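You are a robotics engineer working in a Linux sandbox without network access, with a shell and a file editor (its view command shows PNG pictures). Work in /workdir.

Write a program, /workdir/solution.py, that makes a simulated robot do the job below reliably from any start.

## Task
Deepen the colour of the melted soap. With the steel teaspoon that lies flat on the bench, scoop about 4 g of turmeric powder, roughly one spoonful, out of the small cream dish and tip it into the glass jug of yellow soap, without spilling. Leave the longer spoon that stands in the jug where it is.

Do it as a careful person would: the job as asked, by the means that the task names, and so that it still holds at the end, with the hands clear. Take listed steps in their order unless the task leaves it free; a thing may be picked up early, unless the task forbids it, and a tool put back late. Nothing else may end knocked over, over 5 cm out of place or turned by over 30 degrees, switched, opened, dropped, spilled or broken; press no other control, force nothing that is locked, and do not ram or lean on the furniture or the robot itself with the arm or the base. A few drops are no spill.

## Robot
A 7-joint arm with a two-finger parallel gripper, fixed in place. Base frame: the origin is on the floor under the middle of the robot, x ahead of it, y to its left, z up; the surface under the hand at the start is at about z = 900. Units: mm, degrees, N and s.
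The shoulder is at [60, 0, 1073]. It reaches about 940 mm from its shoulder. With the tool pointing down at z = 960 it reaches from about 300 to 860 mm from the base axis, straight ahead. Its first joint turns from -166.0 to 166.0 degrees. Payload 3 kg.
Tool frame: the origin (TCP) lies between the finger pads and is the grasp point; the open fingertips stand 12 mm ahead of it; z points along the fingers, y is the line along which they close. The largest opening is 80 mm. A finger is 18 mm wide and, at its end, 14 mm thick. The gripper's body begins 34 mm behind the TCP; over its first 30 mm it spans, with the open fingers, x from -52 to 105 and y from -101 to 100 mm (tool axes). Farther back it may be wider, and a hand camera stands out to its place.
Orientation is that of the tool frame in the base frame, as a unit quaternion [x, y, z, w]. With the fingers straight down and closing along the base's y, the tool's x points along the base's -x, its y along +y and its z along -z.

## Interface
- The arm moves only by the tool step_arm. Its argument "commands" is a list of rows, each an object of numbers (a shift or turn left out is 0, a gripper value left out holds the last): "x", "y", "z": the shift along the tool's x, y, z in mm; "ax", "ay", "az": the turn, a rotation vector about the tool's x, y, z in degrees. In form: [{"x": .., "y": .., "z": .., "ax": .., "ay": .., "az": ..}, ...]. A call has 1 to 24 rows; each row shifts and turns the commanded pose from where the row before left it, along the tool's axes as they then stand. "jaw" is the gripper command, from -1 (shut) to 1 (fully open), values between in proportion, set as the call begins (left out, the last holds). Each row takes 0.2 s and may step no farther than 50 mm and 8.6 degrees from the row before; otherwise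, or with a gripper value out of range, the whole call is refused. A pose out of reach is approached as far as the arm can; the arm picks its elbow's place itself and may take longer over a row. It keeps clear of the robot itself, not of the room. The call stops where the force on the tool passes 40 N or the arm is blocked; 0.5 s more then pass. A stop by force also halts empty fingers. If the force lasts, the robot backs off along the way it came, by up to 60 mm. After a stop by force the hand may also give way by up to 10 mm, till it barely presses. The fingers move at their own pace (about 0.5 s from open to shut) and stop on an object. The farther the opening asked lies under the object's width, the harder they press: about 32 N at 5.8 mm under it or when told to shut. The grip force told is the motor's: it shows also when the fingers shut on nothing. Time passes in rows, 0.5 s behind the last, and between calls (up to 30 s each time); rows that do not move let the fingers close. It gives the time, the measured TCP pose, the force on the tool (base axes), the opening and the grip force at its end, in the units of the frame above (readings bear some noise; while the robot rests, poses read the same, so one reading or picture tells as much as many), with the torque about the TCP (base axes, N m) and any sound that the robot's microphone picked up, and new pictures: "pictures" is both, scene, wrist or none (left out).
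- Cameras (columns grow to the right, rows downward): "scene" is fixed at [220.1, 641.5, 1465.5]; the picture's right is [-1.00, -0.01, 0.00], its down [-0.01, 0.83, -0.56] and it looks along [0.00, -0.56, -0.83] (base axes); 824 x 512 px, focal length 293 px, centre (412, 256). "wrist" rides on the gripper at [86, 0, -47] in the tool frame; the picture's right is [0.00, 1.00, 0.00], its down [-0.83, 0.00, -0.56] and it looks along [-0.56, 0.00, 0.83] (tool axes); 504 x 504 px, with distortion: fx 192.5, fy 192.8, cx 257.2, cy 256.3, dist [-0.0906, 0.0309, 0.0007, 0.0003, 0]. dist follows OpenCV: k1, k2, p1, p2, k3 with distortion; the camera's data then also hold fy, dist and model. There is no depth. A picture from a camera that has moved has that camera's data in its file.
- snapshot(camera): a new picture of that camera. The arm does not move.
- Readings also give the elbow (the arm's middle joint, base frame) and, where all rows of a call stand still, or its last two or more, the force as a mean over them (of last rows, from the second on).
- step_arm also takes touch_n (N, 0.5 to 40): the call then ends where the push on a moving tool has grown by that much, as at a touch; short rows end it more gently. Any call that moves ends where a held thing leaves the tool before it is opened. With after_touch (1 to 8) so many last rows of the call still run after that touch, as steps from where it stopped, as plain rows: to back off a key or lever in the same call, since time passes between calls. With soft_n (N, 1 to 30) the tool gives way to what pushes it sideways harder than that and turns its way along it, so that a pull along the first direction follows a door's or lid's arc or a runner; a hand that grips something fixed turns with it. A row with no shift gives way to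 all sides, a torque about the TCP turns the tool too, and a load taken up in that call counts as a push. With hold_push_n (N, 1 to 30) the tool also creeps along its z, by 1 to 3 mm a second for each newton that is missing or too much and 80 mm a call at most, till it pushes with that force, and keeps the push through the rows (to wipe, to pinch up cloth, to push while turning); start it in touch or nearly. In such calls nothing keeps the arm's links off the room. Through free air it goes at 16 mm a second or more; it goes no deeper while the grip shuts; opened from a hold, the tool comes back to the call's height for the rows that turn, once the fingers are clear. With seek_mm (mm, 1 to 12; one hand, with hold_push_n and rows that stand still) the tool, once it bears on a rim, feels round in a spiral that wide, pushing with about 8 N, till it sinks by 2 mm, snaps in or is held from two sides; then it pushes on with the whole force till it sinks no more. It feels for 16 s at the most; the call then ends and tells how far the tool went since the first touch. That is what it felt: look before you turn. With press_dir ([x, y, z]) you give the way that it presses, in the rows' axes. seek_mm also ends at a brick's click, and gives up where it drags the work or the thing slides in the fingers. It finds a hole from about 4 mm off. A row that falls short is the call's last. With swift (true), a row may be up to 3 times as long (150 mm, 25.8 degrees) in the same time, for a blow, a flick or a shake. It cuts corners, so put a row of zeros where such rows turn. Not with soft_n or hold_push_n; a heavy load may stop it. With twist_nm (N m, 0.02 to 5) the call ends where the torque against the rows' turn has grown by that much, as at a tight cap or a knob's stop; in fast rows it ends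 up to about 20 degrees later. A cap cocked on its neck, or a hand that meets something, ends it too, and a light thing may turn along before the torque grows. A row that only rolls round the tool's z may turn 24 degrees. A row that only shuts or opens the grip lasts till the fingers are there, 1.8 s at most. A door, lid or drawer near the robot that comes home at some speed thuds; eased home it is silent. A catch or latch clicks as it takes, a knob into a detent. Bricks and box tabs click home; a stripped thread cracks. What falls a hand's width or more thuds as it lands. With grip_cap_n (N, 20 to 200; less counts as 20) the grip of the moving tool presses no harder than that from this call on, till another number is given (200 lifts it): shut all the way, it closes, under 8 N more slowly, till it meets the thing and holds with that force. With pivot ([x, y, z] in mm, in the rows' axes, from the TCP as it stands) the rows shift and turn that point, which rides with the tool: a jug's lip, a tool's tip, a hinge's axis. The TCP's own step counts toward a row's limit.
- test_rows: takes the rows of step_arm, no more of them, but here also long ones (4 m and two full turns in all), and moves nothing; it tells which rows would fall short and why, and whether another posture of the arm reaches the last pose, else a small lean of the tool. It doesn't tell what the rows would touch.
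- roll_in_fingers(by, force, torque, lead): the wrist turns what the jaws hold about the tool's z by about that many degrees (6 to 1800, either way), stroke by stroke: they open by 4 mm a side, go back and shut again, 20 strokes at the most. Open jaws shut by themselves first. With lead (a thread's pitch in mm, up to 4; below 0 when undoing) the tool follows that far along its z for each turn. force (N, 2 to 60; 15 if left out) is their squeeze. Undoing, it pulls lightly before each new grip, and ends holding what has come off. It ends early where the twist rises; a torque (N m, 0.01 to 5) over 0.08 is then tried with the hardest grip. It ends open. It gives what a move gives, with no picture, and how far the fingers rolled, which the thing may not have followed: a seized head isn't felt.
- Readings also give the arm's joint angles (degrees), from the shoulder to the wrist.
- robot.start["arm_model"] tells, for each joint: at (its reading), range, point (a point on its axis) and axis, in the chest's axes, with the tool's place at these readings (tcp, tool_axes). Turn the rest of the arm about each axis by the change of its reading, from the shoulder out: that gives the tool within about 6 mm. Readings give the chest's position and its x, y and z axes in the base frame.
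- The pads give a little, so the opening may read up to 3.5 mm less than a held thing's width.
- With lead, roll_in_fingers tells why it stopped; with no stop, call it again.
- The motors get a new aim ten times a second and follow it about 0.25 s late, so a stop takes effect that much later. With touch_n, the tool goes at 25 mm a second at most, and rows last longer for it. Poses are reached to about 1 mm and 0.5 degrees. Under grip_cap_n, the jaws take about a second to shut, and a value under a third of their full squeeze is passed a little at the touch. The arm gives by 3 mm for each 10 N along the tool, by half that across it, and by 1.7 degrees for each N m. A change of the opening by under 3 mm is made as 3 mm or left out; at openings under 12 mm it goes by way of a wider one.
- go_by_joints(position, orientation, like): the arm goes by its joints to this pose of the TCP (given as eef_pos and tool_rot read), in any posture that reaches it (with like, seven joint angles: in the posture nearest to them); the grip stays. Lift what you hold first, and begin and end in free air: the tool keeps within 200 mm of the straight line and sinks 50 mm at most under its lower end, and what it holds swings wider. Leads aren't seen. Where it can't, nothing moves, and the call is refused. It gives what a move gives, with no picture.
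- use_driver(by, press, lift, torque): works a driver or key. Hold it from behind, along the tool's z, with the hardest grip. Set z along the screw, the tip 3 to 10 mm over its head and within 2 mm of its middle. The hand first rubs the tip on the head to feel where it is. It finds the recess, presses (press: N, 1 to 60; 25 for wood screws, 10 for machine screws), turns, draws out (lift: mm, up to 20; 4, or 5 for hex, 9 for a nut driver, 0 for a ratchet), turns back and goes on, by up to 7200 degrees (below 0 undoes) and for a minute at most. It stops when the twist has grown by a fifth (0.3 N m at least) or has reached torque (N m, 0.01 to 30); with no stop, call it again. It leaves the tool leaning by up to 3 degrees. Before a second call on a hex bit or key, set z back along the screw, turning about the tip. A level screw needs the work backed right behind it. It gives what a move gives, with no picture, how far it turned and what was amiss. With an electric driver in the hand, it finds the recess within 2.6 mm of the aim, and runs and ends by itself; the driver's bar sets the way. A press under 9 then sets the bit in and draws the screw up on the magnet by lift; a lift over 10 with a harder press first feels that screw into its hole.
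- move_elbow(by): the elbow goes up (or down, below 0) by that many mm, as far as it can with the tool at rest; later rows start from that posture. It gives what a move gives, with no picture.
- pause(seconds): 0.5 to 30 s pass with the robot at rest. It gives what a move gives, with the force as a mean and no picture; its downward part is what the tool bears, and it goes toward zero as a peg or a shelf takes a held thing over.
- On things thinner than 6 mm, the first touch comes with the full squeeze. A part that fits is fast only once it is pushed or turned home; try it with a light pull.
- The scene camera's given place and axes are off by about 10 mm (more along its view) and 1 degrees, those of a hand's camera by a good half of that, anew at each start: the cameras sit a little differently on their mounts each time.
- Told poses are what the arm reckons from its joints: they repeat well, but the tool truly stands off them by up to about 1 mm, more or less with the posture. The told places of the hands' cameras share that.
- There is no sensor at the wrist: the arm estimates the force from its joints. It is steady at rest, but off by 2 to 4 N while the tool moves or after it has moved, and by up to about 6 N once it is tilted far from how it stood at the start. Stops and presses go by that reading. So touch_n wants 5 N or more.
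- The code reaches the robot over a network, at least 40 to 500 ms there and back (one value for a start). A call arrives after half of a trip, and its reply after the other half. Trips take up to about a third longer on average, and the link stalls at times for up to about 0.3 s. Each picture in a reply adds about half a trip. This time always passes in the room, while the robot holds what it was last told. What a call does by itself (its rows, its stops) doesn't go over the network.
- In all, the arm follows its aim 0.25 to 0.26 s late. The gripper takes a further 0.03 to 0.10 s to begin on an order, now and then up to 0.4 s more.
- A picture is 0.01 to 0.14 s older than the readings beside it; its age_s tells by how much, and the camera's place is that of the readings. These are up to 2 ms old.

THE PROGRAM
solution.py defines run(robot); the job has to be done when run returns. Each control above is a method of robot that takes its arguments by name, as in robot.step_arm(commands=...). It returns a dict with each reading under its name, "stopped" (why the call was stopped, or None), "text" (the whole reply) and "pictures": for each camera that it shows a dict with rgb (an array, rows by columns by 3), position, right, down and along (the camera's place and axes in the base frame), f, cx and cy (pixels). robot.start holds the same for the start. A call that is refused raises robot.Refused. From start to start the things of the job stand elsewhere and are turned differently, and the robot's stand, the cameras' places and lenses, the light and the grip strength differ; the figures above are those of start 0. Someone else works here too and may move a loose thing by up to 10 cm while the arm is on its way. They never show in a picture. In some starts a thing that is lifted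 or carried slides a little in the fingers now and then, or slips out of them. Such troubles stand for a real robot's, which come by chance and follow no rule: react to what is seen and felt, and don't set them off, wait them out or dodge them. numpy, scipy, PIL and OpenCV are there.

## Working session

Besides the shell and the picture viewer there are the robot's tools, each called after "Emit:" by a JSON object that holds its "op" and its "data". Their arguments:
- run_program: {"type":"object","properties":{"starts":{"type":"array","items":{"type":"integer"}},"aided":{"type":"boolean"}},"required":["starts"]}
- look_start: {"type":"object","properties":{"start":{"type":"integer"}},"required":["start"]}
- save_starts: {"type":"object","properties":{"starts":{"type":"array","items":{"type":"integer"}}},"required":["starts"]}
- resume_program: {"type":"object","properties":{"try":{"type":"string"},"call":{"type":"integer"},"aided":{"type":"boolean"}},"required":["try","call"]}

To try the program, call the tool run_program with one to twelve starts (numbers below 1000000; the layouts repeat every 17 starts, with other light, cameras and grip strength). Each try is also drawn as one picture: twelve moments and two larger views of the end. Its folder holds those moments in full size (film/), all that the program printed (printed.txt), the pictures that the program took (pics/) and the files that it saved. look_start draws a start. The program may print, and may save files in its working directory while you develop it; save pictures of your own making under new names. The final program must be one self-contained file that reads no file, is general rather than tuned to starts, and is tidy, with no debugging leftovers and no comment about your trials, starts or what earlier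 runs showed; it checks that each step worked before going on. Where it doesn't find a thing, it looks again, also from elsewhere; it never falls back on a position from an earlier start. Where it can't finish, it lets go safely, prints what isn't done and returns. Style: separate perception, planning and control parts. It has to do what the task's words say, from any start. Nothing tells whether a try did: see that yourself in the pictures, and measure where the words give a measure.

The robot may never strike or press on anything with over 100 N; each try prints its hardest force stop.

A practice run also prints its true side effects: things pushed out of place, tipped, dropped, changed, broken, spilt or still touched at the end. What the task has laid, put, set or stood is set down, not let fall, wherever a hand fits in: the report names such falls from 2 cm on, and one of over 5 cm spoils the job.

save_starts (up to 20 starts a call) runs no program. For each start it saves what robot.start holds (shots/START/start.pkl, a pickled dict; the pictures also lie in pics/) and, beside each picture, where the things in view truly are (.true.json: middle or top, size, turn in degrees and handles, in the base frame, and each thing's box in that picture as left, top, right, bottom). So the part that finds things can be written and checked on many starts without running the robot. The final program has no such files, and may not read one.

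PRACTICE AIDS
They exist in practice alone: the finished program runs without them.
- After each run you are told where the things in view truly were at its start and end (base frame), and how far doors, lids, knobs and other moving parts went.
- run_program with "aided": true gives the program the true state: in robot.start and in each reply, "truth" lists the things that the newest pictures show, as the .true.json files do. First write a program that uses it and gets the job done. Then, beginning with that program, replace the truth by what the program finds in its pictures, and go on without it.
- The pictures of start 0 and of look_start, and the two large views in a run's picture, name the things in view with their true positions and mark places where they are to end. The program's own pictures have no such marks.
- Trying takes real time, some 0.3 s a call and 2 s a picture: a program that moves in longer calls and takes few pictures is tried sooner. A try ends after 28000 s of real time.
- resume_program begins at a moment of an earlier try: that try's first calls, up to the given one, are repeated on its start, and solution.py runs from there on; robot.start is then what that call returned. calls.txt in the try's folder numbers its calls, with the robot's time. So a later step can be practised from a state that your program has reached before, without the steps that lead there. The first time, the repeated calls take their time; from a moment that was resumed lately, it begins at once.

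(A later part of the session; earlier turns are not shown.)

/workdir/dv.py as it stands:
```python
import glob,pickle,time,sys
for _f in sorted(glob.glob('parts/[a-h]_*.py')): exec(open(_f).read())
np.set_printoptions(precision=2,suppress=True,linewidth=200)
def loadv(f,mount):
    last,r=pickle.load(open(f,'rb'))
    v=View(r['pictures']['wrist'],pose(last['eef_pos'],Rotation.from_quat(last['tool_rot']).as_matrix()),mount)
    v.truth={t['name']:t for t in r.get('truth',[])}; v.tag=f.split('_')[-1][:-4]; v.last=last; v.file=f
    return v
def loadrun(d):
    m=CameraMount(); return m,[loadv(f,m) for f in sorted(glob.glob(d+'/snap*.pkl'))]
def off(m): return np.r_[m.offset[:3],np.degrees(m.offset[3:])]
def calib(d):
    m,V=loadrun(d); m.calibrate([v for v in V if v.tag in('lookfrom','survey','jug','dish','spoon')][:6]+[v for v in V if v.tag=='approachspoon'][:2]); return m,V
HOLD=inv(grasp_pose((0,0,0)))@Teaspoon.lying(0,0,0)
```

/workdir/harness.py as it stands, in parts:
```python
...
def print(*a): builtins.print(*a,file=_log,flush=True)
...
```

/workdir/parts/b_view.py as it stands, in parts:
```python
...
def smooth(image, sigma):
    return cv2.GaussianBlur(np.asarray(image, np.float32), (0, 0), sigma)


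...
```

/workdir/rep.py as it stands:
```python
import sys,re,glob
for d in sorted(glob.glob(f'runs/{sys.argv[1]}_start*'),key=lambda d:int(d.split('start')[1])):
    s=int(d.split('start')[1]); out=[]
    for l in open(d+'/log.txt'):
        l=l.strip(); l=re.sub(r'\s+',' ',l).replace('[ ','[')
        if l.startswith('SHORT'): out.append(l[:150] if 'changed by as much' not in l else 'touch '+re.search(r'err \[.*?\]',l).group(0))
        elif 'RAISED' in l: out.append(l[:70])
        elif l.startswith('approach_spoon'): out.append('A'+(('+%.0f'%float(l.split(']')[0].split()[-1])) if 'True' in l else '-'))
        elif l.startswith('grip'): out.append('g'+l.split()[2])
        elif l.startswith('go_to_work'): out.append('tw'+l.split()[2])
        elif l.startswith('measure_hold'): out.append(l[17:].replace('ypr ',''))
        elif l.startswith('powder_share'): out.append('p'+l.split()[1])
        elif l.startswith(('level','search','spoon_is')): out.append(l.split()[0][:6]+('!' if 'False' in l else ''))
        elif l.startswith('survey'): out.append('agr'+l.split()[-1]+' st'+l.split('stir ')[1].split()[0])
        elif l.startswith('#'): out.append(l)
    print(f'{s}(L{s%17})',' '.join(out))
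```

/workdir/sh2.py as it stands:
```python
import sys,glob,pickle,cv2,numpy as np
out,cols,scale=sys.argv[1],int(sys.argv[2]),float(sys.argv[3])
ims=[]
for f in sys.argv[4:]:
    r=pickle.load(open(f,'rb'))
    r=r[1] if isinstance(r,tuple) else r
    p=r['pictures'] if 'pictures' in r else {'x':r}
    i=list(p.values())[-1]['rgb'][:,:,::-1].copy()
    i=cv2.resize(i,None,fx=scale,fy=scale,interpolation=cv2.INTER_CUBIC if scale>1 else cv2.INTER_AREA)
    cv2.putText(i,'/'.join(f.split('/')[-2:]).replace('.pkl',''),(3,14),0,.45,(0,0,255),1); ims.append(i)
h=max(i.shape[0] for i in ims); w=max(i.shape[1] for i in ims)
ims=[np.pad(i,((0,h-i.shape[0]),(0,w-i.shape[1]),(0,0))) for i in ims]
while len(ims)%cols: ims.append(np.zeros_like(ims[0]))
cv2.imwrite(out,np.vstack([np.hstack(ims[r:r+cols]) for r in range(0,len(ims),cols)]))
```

```bash
cd /workdir && python rep.py 015 | cut -c1-420; grep -E 'look|SHORT' runs/015_start43/log.txt | sed -n '6,9p' | cut -c1-130; grep -h ' in \[' runs/015_start39/log.txt | cut -c1-22,60-140 | head -12; python sh2.py v/a.png 4 0.8 runs/015_start43/snap0[5-8]* runs/015_start49/snap0[0-3]*
```

```text
34(L0) agr0.93 st42 A+-1 g6.5 tw80 [-4.6 -1. -15.5] [0.1 9.5 1.9] q0.97 p0.98 tw270
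37(L3) agr0.96 st45 A+-3 g6.5 SHORT t29.1 n5 [99.9 499.2 950. ] err [0.5 0.2 -2.2] o 0.0 F [-0.8, 0.0, 0.5] stopped in row 5: the held thing left the tool; the commanded pose is no pick_up RAISED Dropped() search spoon_ A+3 g6.5 SHORT t46.3 n8 [123.6 344.2 979.9] err [-1.9 20.3 -3.9] o 0.0 F [-2.7, -0.4, 1.4] stopped in row 7: the held thing left the tool; the commanded pose i go_to_work RAISED Dropped() scoop RAISED
39(L5) agr0.97 st42 search A- A+3 g6.6 tw280 [1.9 0.3 -5.6] [0.1 3.2 1.3] q0.94 p1.00 tw270
41(L7) agr0.97 st45 A+-4 g6.5 SHORT t28.5 n5 [-3.8 490.3 950. ] err [0.1 0.1 -0.1] o 0.0 F [0.8, -0.1, -0.8] stopped in row 5: the held thing left the tool; the commanded pose is n pick_up RAISED Dropped() search spoon_ A+-3 g6.5 SHORT t45.6 n19 [172.1 395.2 979.9] err [-91.6 58.5 -5.9] o 0.0 F [0.1, -0.5, -0.6] stopped in row 9: the held thing left the tool; the commanded pose go_to_work RAISED Dropped() scoop RAISE
43(L9) agr0.96 st42 A+-2 g6.2 SHORT t35.5 n24 [326. 324.1 979.9] err [-118.5 178.7 88.5] o 0.0 F [0.2, 1.7, -1.7] stopped in row 11: the held thing left the tool; the commanded pos go_to_work RAISED Dropped() scoop RAISED Dropped() search RAISED GiveUp('I could not find the teaspoon again') spoon_is_home RAISED GiveUp('I could not find the teaspoon again')
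44(L10) agr0.88 st42 A+-2 g6.4 tw290 [-0.6 -1.3 -2. ] [0.1 1.1 -0.5] q0.96 p0.85 tw260
46(L12) agr0.96 st42 A+-2 g6.5 tw270 [0.6 -1. -0.5] [-0.4 0.2 -2.2] q0.93 p0.78 tw270
47(L13) agr0.89 st42 A+-2 g6.1 go_to_work RAISED GiveUp('the arm cannot work there') scoop RAISED GiveUp('the arm cannot work there')
48(L14) agr0.95 st36 A+-2 g6.2 tw80 [-7.2 0.3 -11.2] [-0.2 6.8 1. ] q1.00 p0.97 tw90
49(L15) survey RAISED GiveUp('I could not find the teaspoon')
  look 5 approachspoon ('teasp', [57.0, 576.0, 907.0], -132.0, 0) ('small', [406.0, 329.0, 916.0], -85.0, 0)
   SHORT t35.5 n24 [326.  324.1 979.9] err [-118.5  178.7   88.5] o 0.0 F [0.2, 1.7, -1.7]  stopped in row 11: the held thing left
  look 6 search ('teasp', [171.0, 522.0, 907.0], -92.0, 13) ('small', [406.0, 329.0, 916.0], -85.0, 0)
  look 7 lookfrom ('teasp', [171.0, 522.0, 907.0], -92.0, 13) ('small', [406.0, 329.0, 916.0], -85.0, 0)
   step t34.6 n5 [168. 6.6 F [-1.5, -0.7, -1.0] in [21.9  0.2 12.7]  
   step t40.0 n22 [289o 6.4 F [-1.2, -1.3, 1.0] in [21.5 -0.2 15. ]  
   step t42.7 n9 [ 300] o 6.3 F [-1.7, -0.3, -2.1] in [20.4  0.  17. ]  
   step t48.2 n24 [298.4 F [-1.0, -0.8, -0.7] in [20.1 -0.1 15.1]  
   step t49.7 n4 [295. 6.3 F [-1.8, -0.8, 0.4] in [20.1 -0.6 16.6]  
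   step t51.9 n7 [ 295] o 6.3 F [-1.1, -0.4, 0.1] in [20.3  0.2 15.8]  
   step t55.0 n11 [ 467] o 6.3 F [-2.9, -0.9, 1.0] in [18.9 -0.7 17.2]  
```

View /workdir/v/a.png

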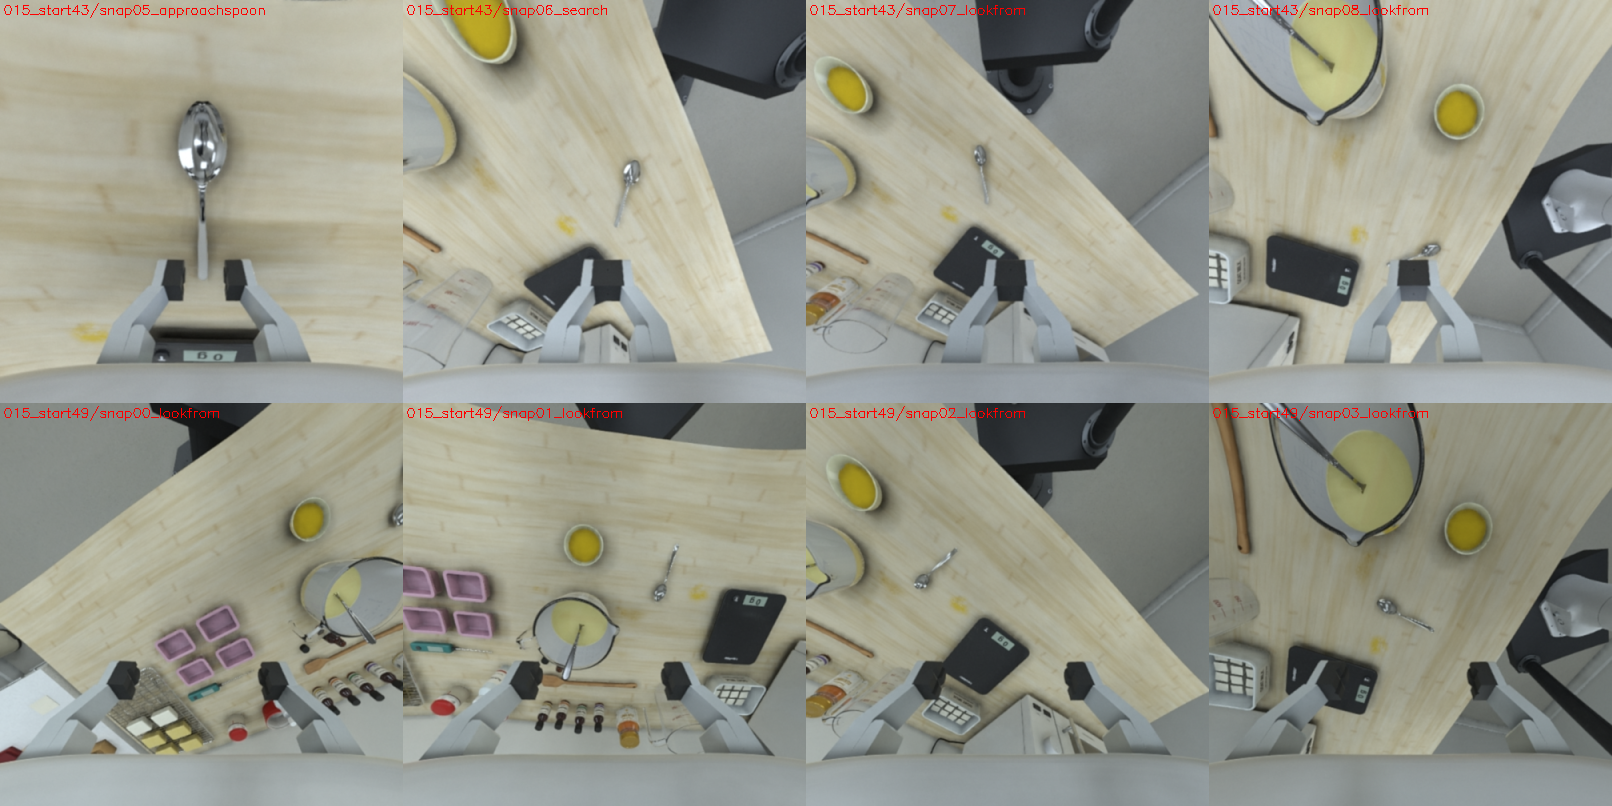

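```bash
cd /workdir && cat > t11.py <<'E'
exec(open('dv.py').read())
for d in sorted(glob.glob('runs/01[245]_start*')):
    m,V=loadrun(d); v=V[1]
    r,g,b=np.moveaxis(np.log(v.rgb+8),-1,0); u=r-b; t=g-(r+b)/2
    reg=np.s_[80:150,100:400]
    print(d[5:],'wood u %.2f t %.3f L %.2f | hand u %.2f t %.3f | ref-err %.2f woodfrac %.2f'%(np.median(u[reg]),np.median(t[reg]),np.median(g[reg]),np.median(u[460:]),np.median(t[460:]),np.median(v.warmth[reg]),v.wood[reg].mean()),'sd %.3f'%np.std((u-smooth(u,2))[reg][v.wood[reg]]))
E
python t11.py; grep -E 'grip|step' runs/015_start47/log.txt | tail -4 | cut -c1-120
```

```text
012_start1 wood u 0.28 t 0.031 L 5.24 | hand u 0.07 t -0.012 | ref-err 0.01 woodfrac 0.99 sd 0.008
012_start16 wood u 0.20 t 0.007 L 5.01 | hand u 0.05 t -0.025 | ref-err -0.05 woodfrac 0.51 sd 0.009
014_start34 wood u 0.26 t 0.029 L 5.37 | hand u 0.05 t -0.013 | ref-err 0.01 woodfrac 1.00 sd 0.007
014_start36 wood u 0.18 t 0.042 L 5.31 | hand u -0.02 t 0.007 | ref-err -0.04 woodfrac 0.53 sd 0.009
014_start37 wood u 0.20 t 0.019 L 5.20 | hand u -0.00 t -0.022 | ref-err -0.00 woodfrac 0.89 sd 0.009
014_start38 wood u 0.19 t 0.028 L 5.23 | hand u 0.00 t -0.013 | ref-err -0.01 woodfrac 0.97 sd 0.006
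014_start39 wood u 0.29 t 0.031 L 5.27 | hand u 0.14 t -0.001 | ref-err -0.00 woodfrac 0.60 sd 0.008
014_start40 wood u 0.26 t 0.032 L 5.19 | hand u 0.04 t -0.011 | ref-err -0.00 woodfrac 0.93 sd 0.009
014_start41 wood u 0.17 t 0.038 L 5.18 | hand u -0.02 t -0.005 | ref-err -0.02 woodfrac 0.91 sd 0.008
014_start42 wood u 0.26 t 0.024 L 4.99 | hand u 0.08 t -0.011 | ref-err -0.02 woodfrac 0.52 sd 0.009
015_start34 wood u 0.26 t 0.029 L 5.37 | hand u 0.05 t -0.013 | ref-err 0.01 woodfrac 1.00 sd 0.007
015_start37 wood u 0.20 t 0.019 L 5.20 | hand u -0.00 t -0.022 | ref-err -0.00 woodfrac 0.89 sd 0.009
015_start39 wood u 0.29 t 0.031 L 5.27 | hand u 0.14 t -0.001 | ref-err -0.00 woodfrac 0.61 sd 0.008
015_start41 wood u 0.17 t 0.038 L 5.18 | hand u -0.02 t -0.005 | ref-err -0.02 woodfrac 0.91 sd 0.008
015_start43 wood u 0.11 t 0.046 L 5.31 | hand u -0.08 t 0.008 | ref-err -0.07 woodfrac 0.74 sd 0.005
015_start44 wood u 0.27 t 0.049 L 5.13 | hand u 0.11 t 0.019 | ref-err 0.00 woodfrac 1.00 sd 0.009
015_start46 wood u 0.29 t 0.034 L 5.29 | hand u 0.10 t -0.004 | ref-err 0.01 woodfrac 0.96 sd 0.008
015_start47 wood u 0.20 t 0.031 L 5.48 | hand u 0.02 t -0.015 | ref-err -0.02 woodfrac 0.76 sd 0.009
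015_start48 wood u 0.22 t 0.049 L 5.16 | hand u 0.01 t 0.009 | ref-err -0.01 woodfrac 0.65 sd 0.007
015_start49 wood u 0.14 t 0.062 L 5.17 | hand u -0.05 t 0.023 | ref-err -0.05 woodfrac 0.91 sd 0.006
   step t28.8 n9 [ 72.  488.1 914.9] err [-0.5  0.3 -0. ] o 24.4 F [0.4, 0.0, -1.1]   
   step t29.9 n1 [ 72.  488.1 914.9] err [-0.5  0.3 -0. ] o 6.1 F [0.2, 0.3, -1.2]   
grip True 6.1
   step t31.6 n5 [ 72.  488.1 950. ] err [-0.1 -0.3 -0.1] o 6.1 F [1.6, -1.6, -1.5] in [19.5 -0.1 12.2]  
```

```bash
cd /workdir && ls && cat mk.sh && wc -l parts/* && cat parts/a_head.py parts/b_view.py
```

```text
base.py
cams.py
cfg.py
clear.py
dbg.py
dev.py
dv.py
e1.py
e2.py
e3.py
exp_scoop.py
g.py
g2.py
harness.py
lay.py
m1.py
mk.sh
mont.py
parts
pics
pp.py
rep.py
runs
sh2.py
shots
shots.py
solution.py
start0
summ.py
t1.py
t10.py
t11.py
t2.py
t3.py
t4.py
t5.py
t6.py
t7.py
t8.py
t9.py
tile.py
v
#!/bin/bash
cat parts/a_head.py parts/b_view.py parts/d_spoon.py parts/c_vessel.py parts/e_room.py parts/f_plan.py parts/g_arm.py parts/h_job.py parts/i_run.py "$@" > solution.py
python -c "import ast;ast.parse(open('solution.py').read())"
   99 parts/a_head.py
  162 parts/b_view.py
  108 parts/c_vessel.py
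  157 parts/d_spoon.py
   44 parts/e_room.py
  200 parts/f_plan.py
  107 parts/g_arm.py
  275 parts/h_job.py
   14 parts/i_run.py
 1166 total
"""Scoop a spoonful of turmeric from the small dish into the jug of soap.

Units are mm and degrees, poses are 4 x 4 matrices in the robot's base frame.
"""
from contextlib import suppress
from dataclasses import dataclass

import cv2
import numpy as np
from numpy.linalg import inv, norm
from scipy import ndimage
from scipy.interpolate import PchipInterpolator
from scipy.optimize import least_squares
from scipy.spatial.transform import Rotation

BENCH_Z = 900.0
SHOULDER = np.array([60.0, 0.0, 1073.0])


class GiveUp(Exception):
    """The job cannot be carried on."""


class Dropped(Exception):
    """The teaspoon is no longer between the fingers."""


class BadHold(Exception):
    """The teaspoon has slid too far in the fingers to work with."""


# ---------------------------------------------------------------- geometry

def pose(position=(0, 0, 0), rotation=np.eye(3)):
    matrix = np.eye(4)
    matrix[:3, :3], matrix[:3, 3] = rotation, position
    return matrix


def turn(heading=0.0, pitch=0.0, roll=0.0):
    """Rotation of a frame whose x points along heading and dips by pitch."""
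    return Rotation.from_euler("ZYX", [heading, pitch, roll], degrees=True).as_matrix()


def hand_turn(heading, lean=0.0, roll=0.0):
    """Fingers down, camera towards heading, the hand leaning back from it."""
    return turn(heading, 0, roll) @ turn(0, -lean, 180)


def raised(matrix, height):
    return pose((0, 0, height)) @ matrix


def transform(matrix, points):
    return np.asarray(points) @ matrix[:3, :3].T + matrix[:3, 3]


def rotation_vector(rotation):
    return Rotation.from_matrix(rotation).as_rotvec(degrees=True)


def angle_between(a, b):
    return norm(rotation_vector(a[:3, :3].T @ b[:3, :3]))


def distance(a, b):
    return norm(a[:3, 3] - b[:3, 3])


def wrap(angle):
    return (angle + 180.0) % 360.0 - 180.0


def direction(heading):
    return np.array([np.cos(np.radians(heading)), np.sin(np.radians(heading))])


def bearing(vector):
    return np.degrees(np.arctan2(vector[1], vector[0]))


def azimuth(point):
    """Direction in which a point lies as seen from the shoulder."""
    return bearing(np.asarray(point)[:2] - SHOULDER[:2])


def hand_heading(hand):
    """Where the camera side of the hand points, read off its y axis so that it holds at any lean."""
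    return bearing(hand[:3, 1]) + 90


def blend(a, b, share):
    swing = Rotation.from_rotvec(share * rotation_vector(a[:3, :3].T @ b[:3, :3]), degrees=True)
    return pose(a[:3, 3] + share * (b[:3, 3] - a[:3, 3]), a[:3, :3] @ swing.as_matrix())


def on_bench(xy, height=0.0):
    return np.array([xy[0], xy[1], BENCH_Z + height])


# -------------------------------------------------------------- perception

STEEL_GAP = 0.17


class View:
    """A picture of the hand camera, split into colour measures that ignore shade.

    warmth is red over blue and tint is green over both, each taken relative to
    the wood of the bench, so that the camera's colour cast drops out. colour is
    1 on wood and 0 on steel, however dark or bright its reflections are.
    """
    FINGER_ROW = 296
    HAND_ROW = 392

    def __init__(self, picture, hand, mount):
        self.hand, self.mount = hand, mount
        axes = np.column_stack([picture[key] for key in ("right", "down", "along")])
        self.told = pose(picture["position"], Rotation.from_matrix(axes).as_matrix())
        self.focal = np.array([picture["f"], picture.get("fy", picture["f"])])
        self.centre = np.array([picture["cx"], picture["cy"]])
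        self.distortion = np.array(picture.get("dist", np.zeros(5)), float)
        self.rgb = cv2.GaussianBlur(np.asarray(picture["rgb"], np.float32), (0, 0), 0.6)
        red, green, blue = np.moveaxis(np.log(self.rgb + 8), -1, 0)
        warmth, tint = red - blue, green - (red + blue) / 2
        bright = green > np.percentile(green, 60) - 0.35
        woody = bright & (warmth > 0.17) & (warmth < 0.55) & (np.abs(tint - 0.035) < 0.07)
        if woody.sum() < 500:
            woody = bright
        self.warmth = warmth - np.median(warmth[woody])
        self.tint = tint - np.median(tint[woody])
        self.light = green - np.median(green[woody])
        self.colour = np.exp(self.light) * (1 - np.exp(-self.warmth - STEEL_GAP)) / (1 - np.exp(-STEEL_GAP))
        self.wood = ((np.abs(smooth(self.warmth, 1) - 0.06) < 0.14)
                     & (np.abs(smooth(self.tint - 0.15 * self.warmth, 1.5)) < 0.03)
                     & (np.abs(self.light + 0.15) < 0.5))

    @property
    def camera(self):
        return self.told @ self.mount.correction

    def project(self, points):
        """Pixels of base-frame points; those out of the lens's field go far off."""
        local = transform(inv(self.camera), points)
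        depth = np.maximum(local[..., 2], 1e-3)
        x, y = local[..., 0] / depth, local[..., 1] / depth
        outside = x * x + y * y > 4
        x, y = np.where(outside, 9, x), np.where(outside, 9, y)
        k1, k2, p1, p2, k3 = self.distortion
        r2 = np.minimum(x * x + y * y, 4)
        gain = 1 + r2 * (k1 + r2 * (k2 + r2 * k3))
        bent = np.stack([x * gain + 2 * p1 * x * y + p2 * (r2 + 2 * x * x),
                         y * gain + 2 * p2 * x * y + p1 * (r2 + 2 * y * y)], -1)
        return bent * self.focal + self.centre

    def cast(self, pixels, height):
        """Where the rays of pixels meet the level plane that high over the bench."""
        lens = np.array([[self.focal[0], 0, self.centre[0]], [0, self.focal[1], self.centre[1]], [0, 0, 1]])
        flat = cv2.undistortPointsIter(np.asarray(pixels, float).reshape(-1, 1, 2), lens, self.distortion,
                                       None, None, (cv2.TERM_CRITERIA_COUNT, 15, 0))[:, 0]
        camera = self.camera
        rays = np.column_stack([flat, np.ones(len(flat))]) @ camera[:3, :3].T
        drop = BENCH_Z + height - camera[2, 3]
        return camera[:2, 3] + rays[:, :2] * (drop / np.minimum(rays[:, 2:], -0.05))

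    def shows(self, points, last_row=HAND_ROW, margin=3):
        column, row = np.moveaxis(self.project(points), -1, 0)
        return (column > margin) & (column < self.rgb.shape[1] - margin) & (row > margin) & (row < last_row)


def smooth(image, sigma):
    return cv2.GaussianBlur(np.asarray(image, np.float32), (0, 0), sigma)


def sample(image, pixels, outside=0.0):
    """Image values at fractional pixels."""
    return ndimage.map_coordinates(np.asarray(image, np.float32), [pixels[..., 1], pixels[..., 0]],
                                   order=1, cval=outside)


class BenchGrid:
    """Square cells over the part of the bench that the arm can reach."""
    LOW, HIGH = np.array([-500.0, -700.0]), np.array([1100.0, 1100.0])

    def __init__(self, cell, low=LOW, high=HIGH):
        self.cell, self.low = cell, np.asarray(low, float)
        self.x, self.y = np.meshgrid(np.arange(low[0], high[0], cell), np.arange(low[1], high[1], cell))

    def points(self, height=0.0):
        return np.stack([self.x, self.y, np.full_like(self.x, BENCH_Z + height)], -1)

    def cells(self, xy):
        return (np.asarray(xy)[..., :2] - self.low) / self.cell

    def from_above(self, view, images, height=0.0, last_row=View.HAND_ROW):
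        """Images of a view as if seen straight from above, zero where it shows nothing."""
        pixels = view.project(self.points(height)).astype(np.float32)
        return [cv2.remap(np.asarray(image[:last_row], np.float32), pixels, None, cv2.INTER_LINEAR)
                for image in images]


class CameraMount:
    """How the hand camera truly sits, found by making the wood grain agree between views."""
    PRIOR = np.array([6.0, 6.0, 6.0, 0.015, 0.015, 0.015])
    SCALES = ((5.0, 8.0, 5), (4.0, 4.0, 4), (2.0, 2.0, 3))

    def __init__(self):
        self.offset = np.zeros(6)
        self.agreement = 0.0

    @property
    def correction(self):
        return pose(self.offset[:3], Rotation.from_rotvec(self.offset[3:]).as_matrix())

    def calibrate(self, views, first_scale=0):
        spots = np.array([view.camera[:2, 3] for view in views])
        for cell, blur, rounds in self.SCALES[first_scale:]:
            grid = BenchGrid(cell, spots.min(0) - 280, spots.max(0) + 280)
            for _ in range(rounds):
                self._improve(views, grid, blur / cell)

    def _improve(self, views, grid, blur):
        grain, weight = map(np.array, zip(*[self._grain(view, grid, blur) for view in views]))
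        shared = weight.sum(0) >= 2
        if shared.sum() < 200:
            return
        points, weight = grid.points()[shared], weight[:, shared]
        slopes = np.array([self._slopes(view, image, grid.cell, shared, points)
                           for view, image in zip(views, grain)])
        grain = grain[:, shared]
        share = weight / weight.sum(0)
        misfit = grain - (share * grain).sum(0)
        slopes = slopes - (share[..., None] * slopes).sum(0)
        spread = 1.48 * np.median(np.abs(misfit[weight > 0]))
        trust = weight / (1 + (misfit / (2 * spread)) ** 2) / (spread * 4 * blur) ** 2
        normal = np.einsum("vp,vpi,vpj->ij", trust, slopes, slopes, optimize=True)
        pull = np.einsum("vp,vpi,vp->i", trust, slopes, misfit, optimize=True)
        self.offset = self.offset - np.linalg.solve(normal + np.diag(self.PRIOR ** -2),
                                                    pull + self.offset * self.PRIOR ** -2)
        self.agreement = 1 - (weight * misfit ** 2 / (1 - share + 1e-6)).sum() / (weight * grain ** 2).sum()

    @staticmethod
    def _grain(view, grid, blur):
        """Band-passed warmth of the bare wood, and where it is valid."""
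        bare = ndimage.binary_erosion(view.wood, iterations=3)
        warmth, valid = grid.from_above(view, [view.warmth, bare], last_row=View.FINGER_ROW)
        valid = (valid > 0.99) & (np.hypot(grid.x - view.camera[0, 3], grid.y - view.camera[1, 3])
                                  < 1.4 * (view.camera[2, 3] - BENCH_Z))
        fine, wide = [smooth(warmth * valid, s) / np.maximum(smooth(valid, s), 1e-3) for s in (blur, 3 * blur)]
        return fine - wide, (smooth(valid, 2 * blur) > 0.93).astype(np.float32)

    @staticmethod
    def _slopes(view, grain, cell, shared, points):
        """Change of the grain at each bench point for a small shift and turn of the camera."""
        camera = view.camera
        ray = points - camera[:3, 3]
        along_y, along_x = [slope[shared] for slope in np.gradient(grain, cell)]
        rise = -(along_x * ray[:, 0] + along_y * ray[:, 1]) / ray[:, 2]
        push = -np.column_stack([along_x, along_y, rise])
        return np.hstack([push @ camera[:3, :3], np.cross(ray, push) @ camera[:3, :3]])
```

```bash
cd /workdir && cat parts/d_spoon.py
```

```text
class Teaspoon:
    """Shape of the teaspoon lying flat: origin on the bench under its middle, x towards the bowl."""
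    # Along its length: x, half width, height of the edge.
    EDGE = np.array([
        (-69.5, 2.0, 2.0), (-66.3, 4.4, 1.8), (-59.5, 4.6, 1.5), (-49.5, 4.4, 1.7), (-34.5, 4.0, 3.7),
        (-20.0, 3.2, 7.0), (0.0, 2.3, 10.9), (15.0, 2.0, 12.9), (21.7, 2.3, 12.9), (26.7, 5.9, 12.4),
        (31.6, 10.3, 11.0), (37.6, 13.1, 9.8), (45.5, 14.4, 9.3), (54.4, 12.9, 9.5), (61.3, 10.3, 9.9),
        (66.3, 7.2, 10.3), (69.5, 3.2, 10.6)])
    TIP = np.array([70.0, 0.0, 10.0])
    BOWL = np.array([49.0, 0.0, 11.0])

    @classmethod
    def edge(cls, x, side):
        """Points of the upper face at x; side runs from -1 on the right edge to 1 on the left."""
        width, height = PchipInterpolator(cls.EDGE[:, 0], cls.EDGE[:, 1:])(x).T
        return np.stack(np.broadcast_arrays(x, side * width, height), -1)

    @classmethod
    def outline(cls):
        """Evenly spaced points once round the edge, anticlockwise."""
        x = np.linspace(cls.EDGE[0, 0], cls.EDGE[-1, 0], 280)
        ring = np.vstack([cls.edge(x, -1), cls.edge(x[::-1], 1), cls.edge(x[:1], -1)])
        run = np.append(0, np.cumsum(norm(np.diff(ring, axis=0), axis=1)))
        return np.column_stack([np.interp(np.linspace(0, run[-1], 160, endpoint=False), run, axis) for axis in ring.T])

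    @classmethod
    def lying(cls, x, y, heading, roll=0.0):
        """Pose on the bench, rocked sideways on its bowl by roll."""
        return pose(on_bench((x, y), 8), turn(heading)) @ pose(rotation=turn(0, 0, roll)) @ pose((0, 0, -8))


def outward_normals(ring):
    """Normals of a closed line that runs anticlockwise in right-handed axes."""
    tangent = np.roll(ring, -1, 0) - np.roll(ring, 1, 0)
    return tangent[:, 1::-1] * [1, -1] / (norm(tangent[:, :2], axis=1, keepdims=True) + 1e-9)


def spot_spoon(view):
    """Rough (score, x, y, heading) of the best match of a steel spoon shape with bare wood around it."""
    reach = 1.7 * (view.camera[2, 3] - BENCH_Z) + 80
    grid = BenchGrid(2.0, view.camera[:2, 3] - reach, view.camera[:2, 3] + reach)
    bare = view.wood.astype(np.float32)
    shade = smooth(view.light * bare, 6) / np.maximum(smooth(bare, 6), 1e-3)
    odd = np.maximum(-view.warmth / 0.12, (np.abs(view.light - shade) - 0.1) / 0.35)
    steel = np.clip(odd, 0, 1) * (view.warmth < 0.1)
    steel, bare = grid.from_above(view, [steel, bare], 8)
    blobs = smooth(steel, 3) * np.minimum(smooth(bare, 16), 0.5)
    peaks = np.argwhere((blobs == cv2.dilate(blobs, np.ones((9, 9)))) & (blobs > 0.1))
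    peaks = peaks[np.argsort(-blobs[tuple(peaks.T)])[:60], ::-1].astype(float)
    if not len(peaks):
        return None
    outline = Teaspoon.outline()
    parts = [Teaspoon.edge(np.linspace(-64, 22, 20), 0),
             np.vstack([Teaspoon.edge(np.linspace(33, 64, 6), side) for side in (-0.6, 0, 0.6)]),
             (outline[:, :2] + 8 * outward_normals(outline))[::3]]
    parts = [(part[:, :2] - Teaspoon.BOWL[:2]) / grid.cell for part in parts]

    def rate(bowls, headings):
        turns = np.array([turn(heading)[:2, :2] for heading in headings])
        handle, bowl, ring = [bowls[:, None, None] + np.einsum("hij,pj->hpi", turns, part) for part in parts]
        scores = np.sqrt(sample(steel, handle).mean(-1) * sample(steel, bowl).mean(-1)) * sample(bare, ring).mean(-1) ** 2
        return scores.max(1), headings[scores.argmax(1)]

    shifts = np.mgrid[-3:4, -3:4].reshape(2, -1).T
    scores, headings = rate(peaks, np.arange(0, 360, 2))
    best = (0.0,)
    for index in np.argsort(-scores)[:6]:
        near, turned = rate(peaks[index] + shifts, headings[index] + np.arange(-10, 10.5))
        pick = near.argmax()
        bowl = grid.low + (peaks[index] + shifts[pick]) * grid.cell
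        best = max(best, (near[pick], *(bowl - Teaspoon.BOWL[0] * direction(turned[pick])), turned[pick]))
    return best if best[0] > 0.5 else None


def measure_edges(view, points, reach):
    """For a spoon outline: pixels of the nearest steel edges, their normals and their clarity."""
    pixels = view.project(points)
    normals = -outward_normals(pixels)
    steps = np.arange(-reach - 2, reach + 2.01, 0.25)
    profile = sample(np.minimum(view.colour, 6), pixels[:, None] + steps[:, None] * normals[:, None])
    rise = ndimage.gaussian_filter1d(profile, 2.5, axis=1, order=1, mode="nearest") * 4
    best = (rise * np.exp(-0.5 * (steps / reach) ** 2))[:, 4:-4].argmax(1) + 4
    before, peak, after = [rise[np.arange(len(rise)), best + k] for k in (-1, 0, 1)]
    shift = steps[best] + 0.125 * np.clip((after - before) / np.maximum(2 * peak - before - after, 1e-6), -2, 2)
    return pixels + shift[:, None] * normals, normals, np.clip(peak / 0.2, 0, 1) * view.shows(points)


def fit_outline(views, place, start, spread, part=lambda outline: np.ones(len(outline), bool), reaches=(6, 4, 2.5, 2)):
    """Fit the values of place(view, values), the spoon's pose, to its edges in the views.

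    Returns the values and the share of the outline that a clear edge confirms.
    """
    outline = Teaspoon.outline()
    used, values = part(outline), np.array(start, float)
    for reach in reaches:
        edges = [measure_edges(view, transform(place(view, values), outline), reach) for view in views]

        def gaps(trial):
            return np.array([((view.project(transform(place(view, trial), outline)) - pixels) * normals).sum(1)
                             for view, (pixels, normals, _) in zip(views, edges)])[:, used]

        clarity = np.array([edge[2] for edge in edges])[:, used]
        values = least_squares(lambda trial: np.append(gaps(trial) * clarity, (trial - start) / spread),
                               values, loss="cauchy", f_scale=reach / 4, x_scale=spread).x
    return values, ((np.abs(gaps(values)) < 1.2) & (clarity > 0.4)).mean()


def find_spoon(view):
    """(x, y, heading, roll) of the teaspoon lying on the bench, or None."""
    match = spot_spoon(view)
    if match is None:
        return None
    lying, confirmed = refine_spoon([view], (*match[1:], 0))
    return lying if confirmed > 0.6 else None


def refine_spoon(views, lying):
    return fit_outline(views, lambda view, values: Teaspoon.lying(*values), lying, np.array([10.0, 10, 10, 15]))


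def slid(hold, values):
    """A hold after the spoon has shifted along its own axes and turned about the grip."""
    grip = Teaspoon.edge(np.clip(inv(hold)[:1, 3], -60, 20), 0)[0]
    return hold @ pose(grip + values[:3], turn(*values[3:])) @ pose(-grip)


def measure_hold(view, hold):
    """Pose of the held spoon in the tool frame, and the share of its outline that confirms it."""
    spread = np.array([6.0, 0.7, 1.0, 1.5, 6.0, 8.0])
    best = (None, -1.0)
    for slide, dip in [(0, 0)] + [(s, d) for s in (0, -7, 7, -14, 14) for d in (0, -10, 10, 22) if s or d]:
        guess = slid(hold, np.array([slide, 0, 0, 0, dip, 0.0]))
        values, confirmed = fit_outline([view], lambda view, values: view.hand @ slid(guess, values), np.zeros(6),
                                        spread, lambda outline: outline[:, 0] > -5, (10, 6, 4, 2.5, 2))
        if confirmed > best[1]:
            best = (slid(guess, values), confirmed)
        if confirmed > 0.8:
            break
    return best


def spoon_silhouette(view, spoon, grow=0.0):
    outline = Teaspoon.outline()
    outline[:, :2] += grow * outward_normals(outline)
    mask = np.zeros(view.wood.shape, np.uint8)
    cv2.fillPoly(mask, [view.project(transform(spoon, outline)).round().astype(np.int32)], 1)
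    return mask > 0


def powder_share(view, hold):
    """Share of the held spoon's bowl that is covered with turmeric."""
    x = np.linspace(30, 66, 19)
    points = np.vstack([Teaspoon.edge(x, side) for side in np.linspace(-0.85, 0.85, 11)])
    areas = np.tile(Teaspoon.edge(x, 1)[:, 1], 11)
    return np.average(sample(powder_mask(view), view.project(transform(view.hand @ hold, points))), weights=areas)
```

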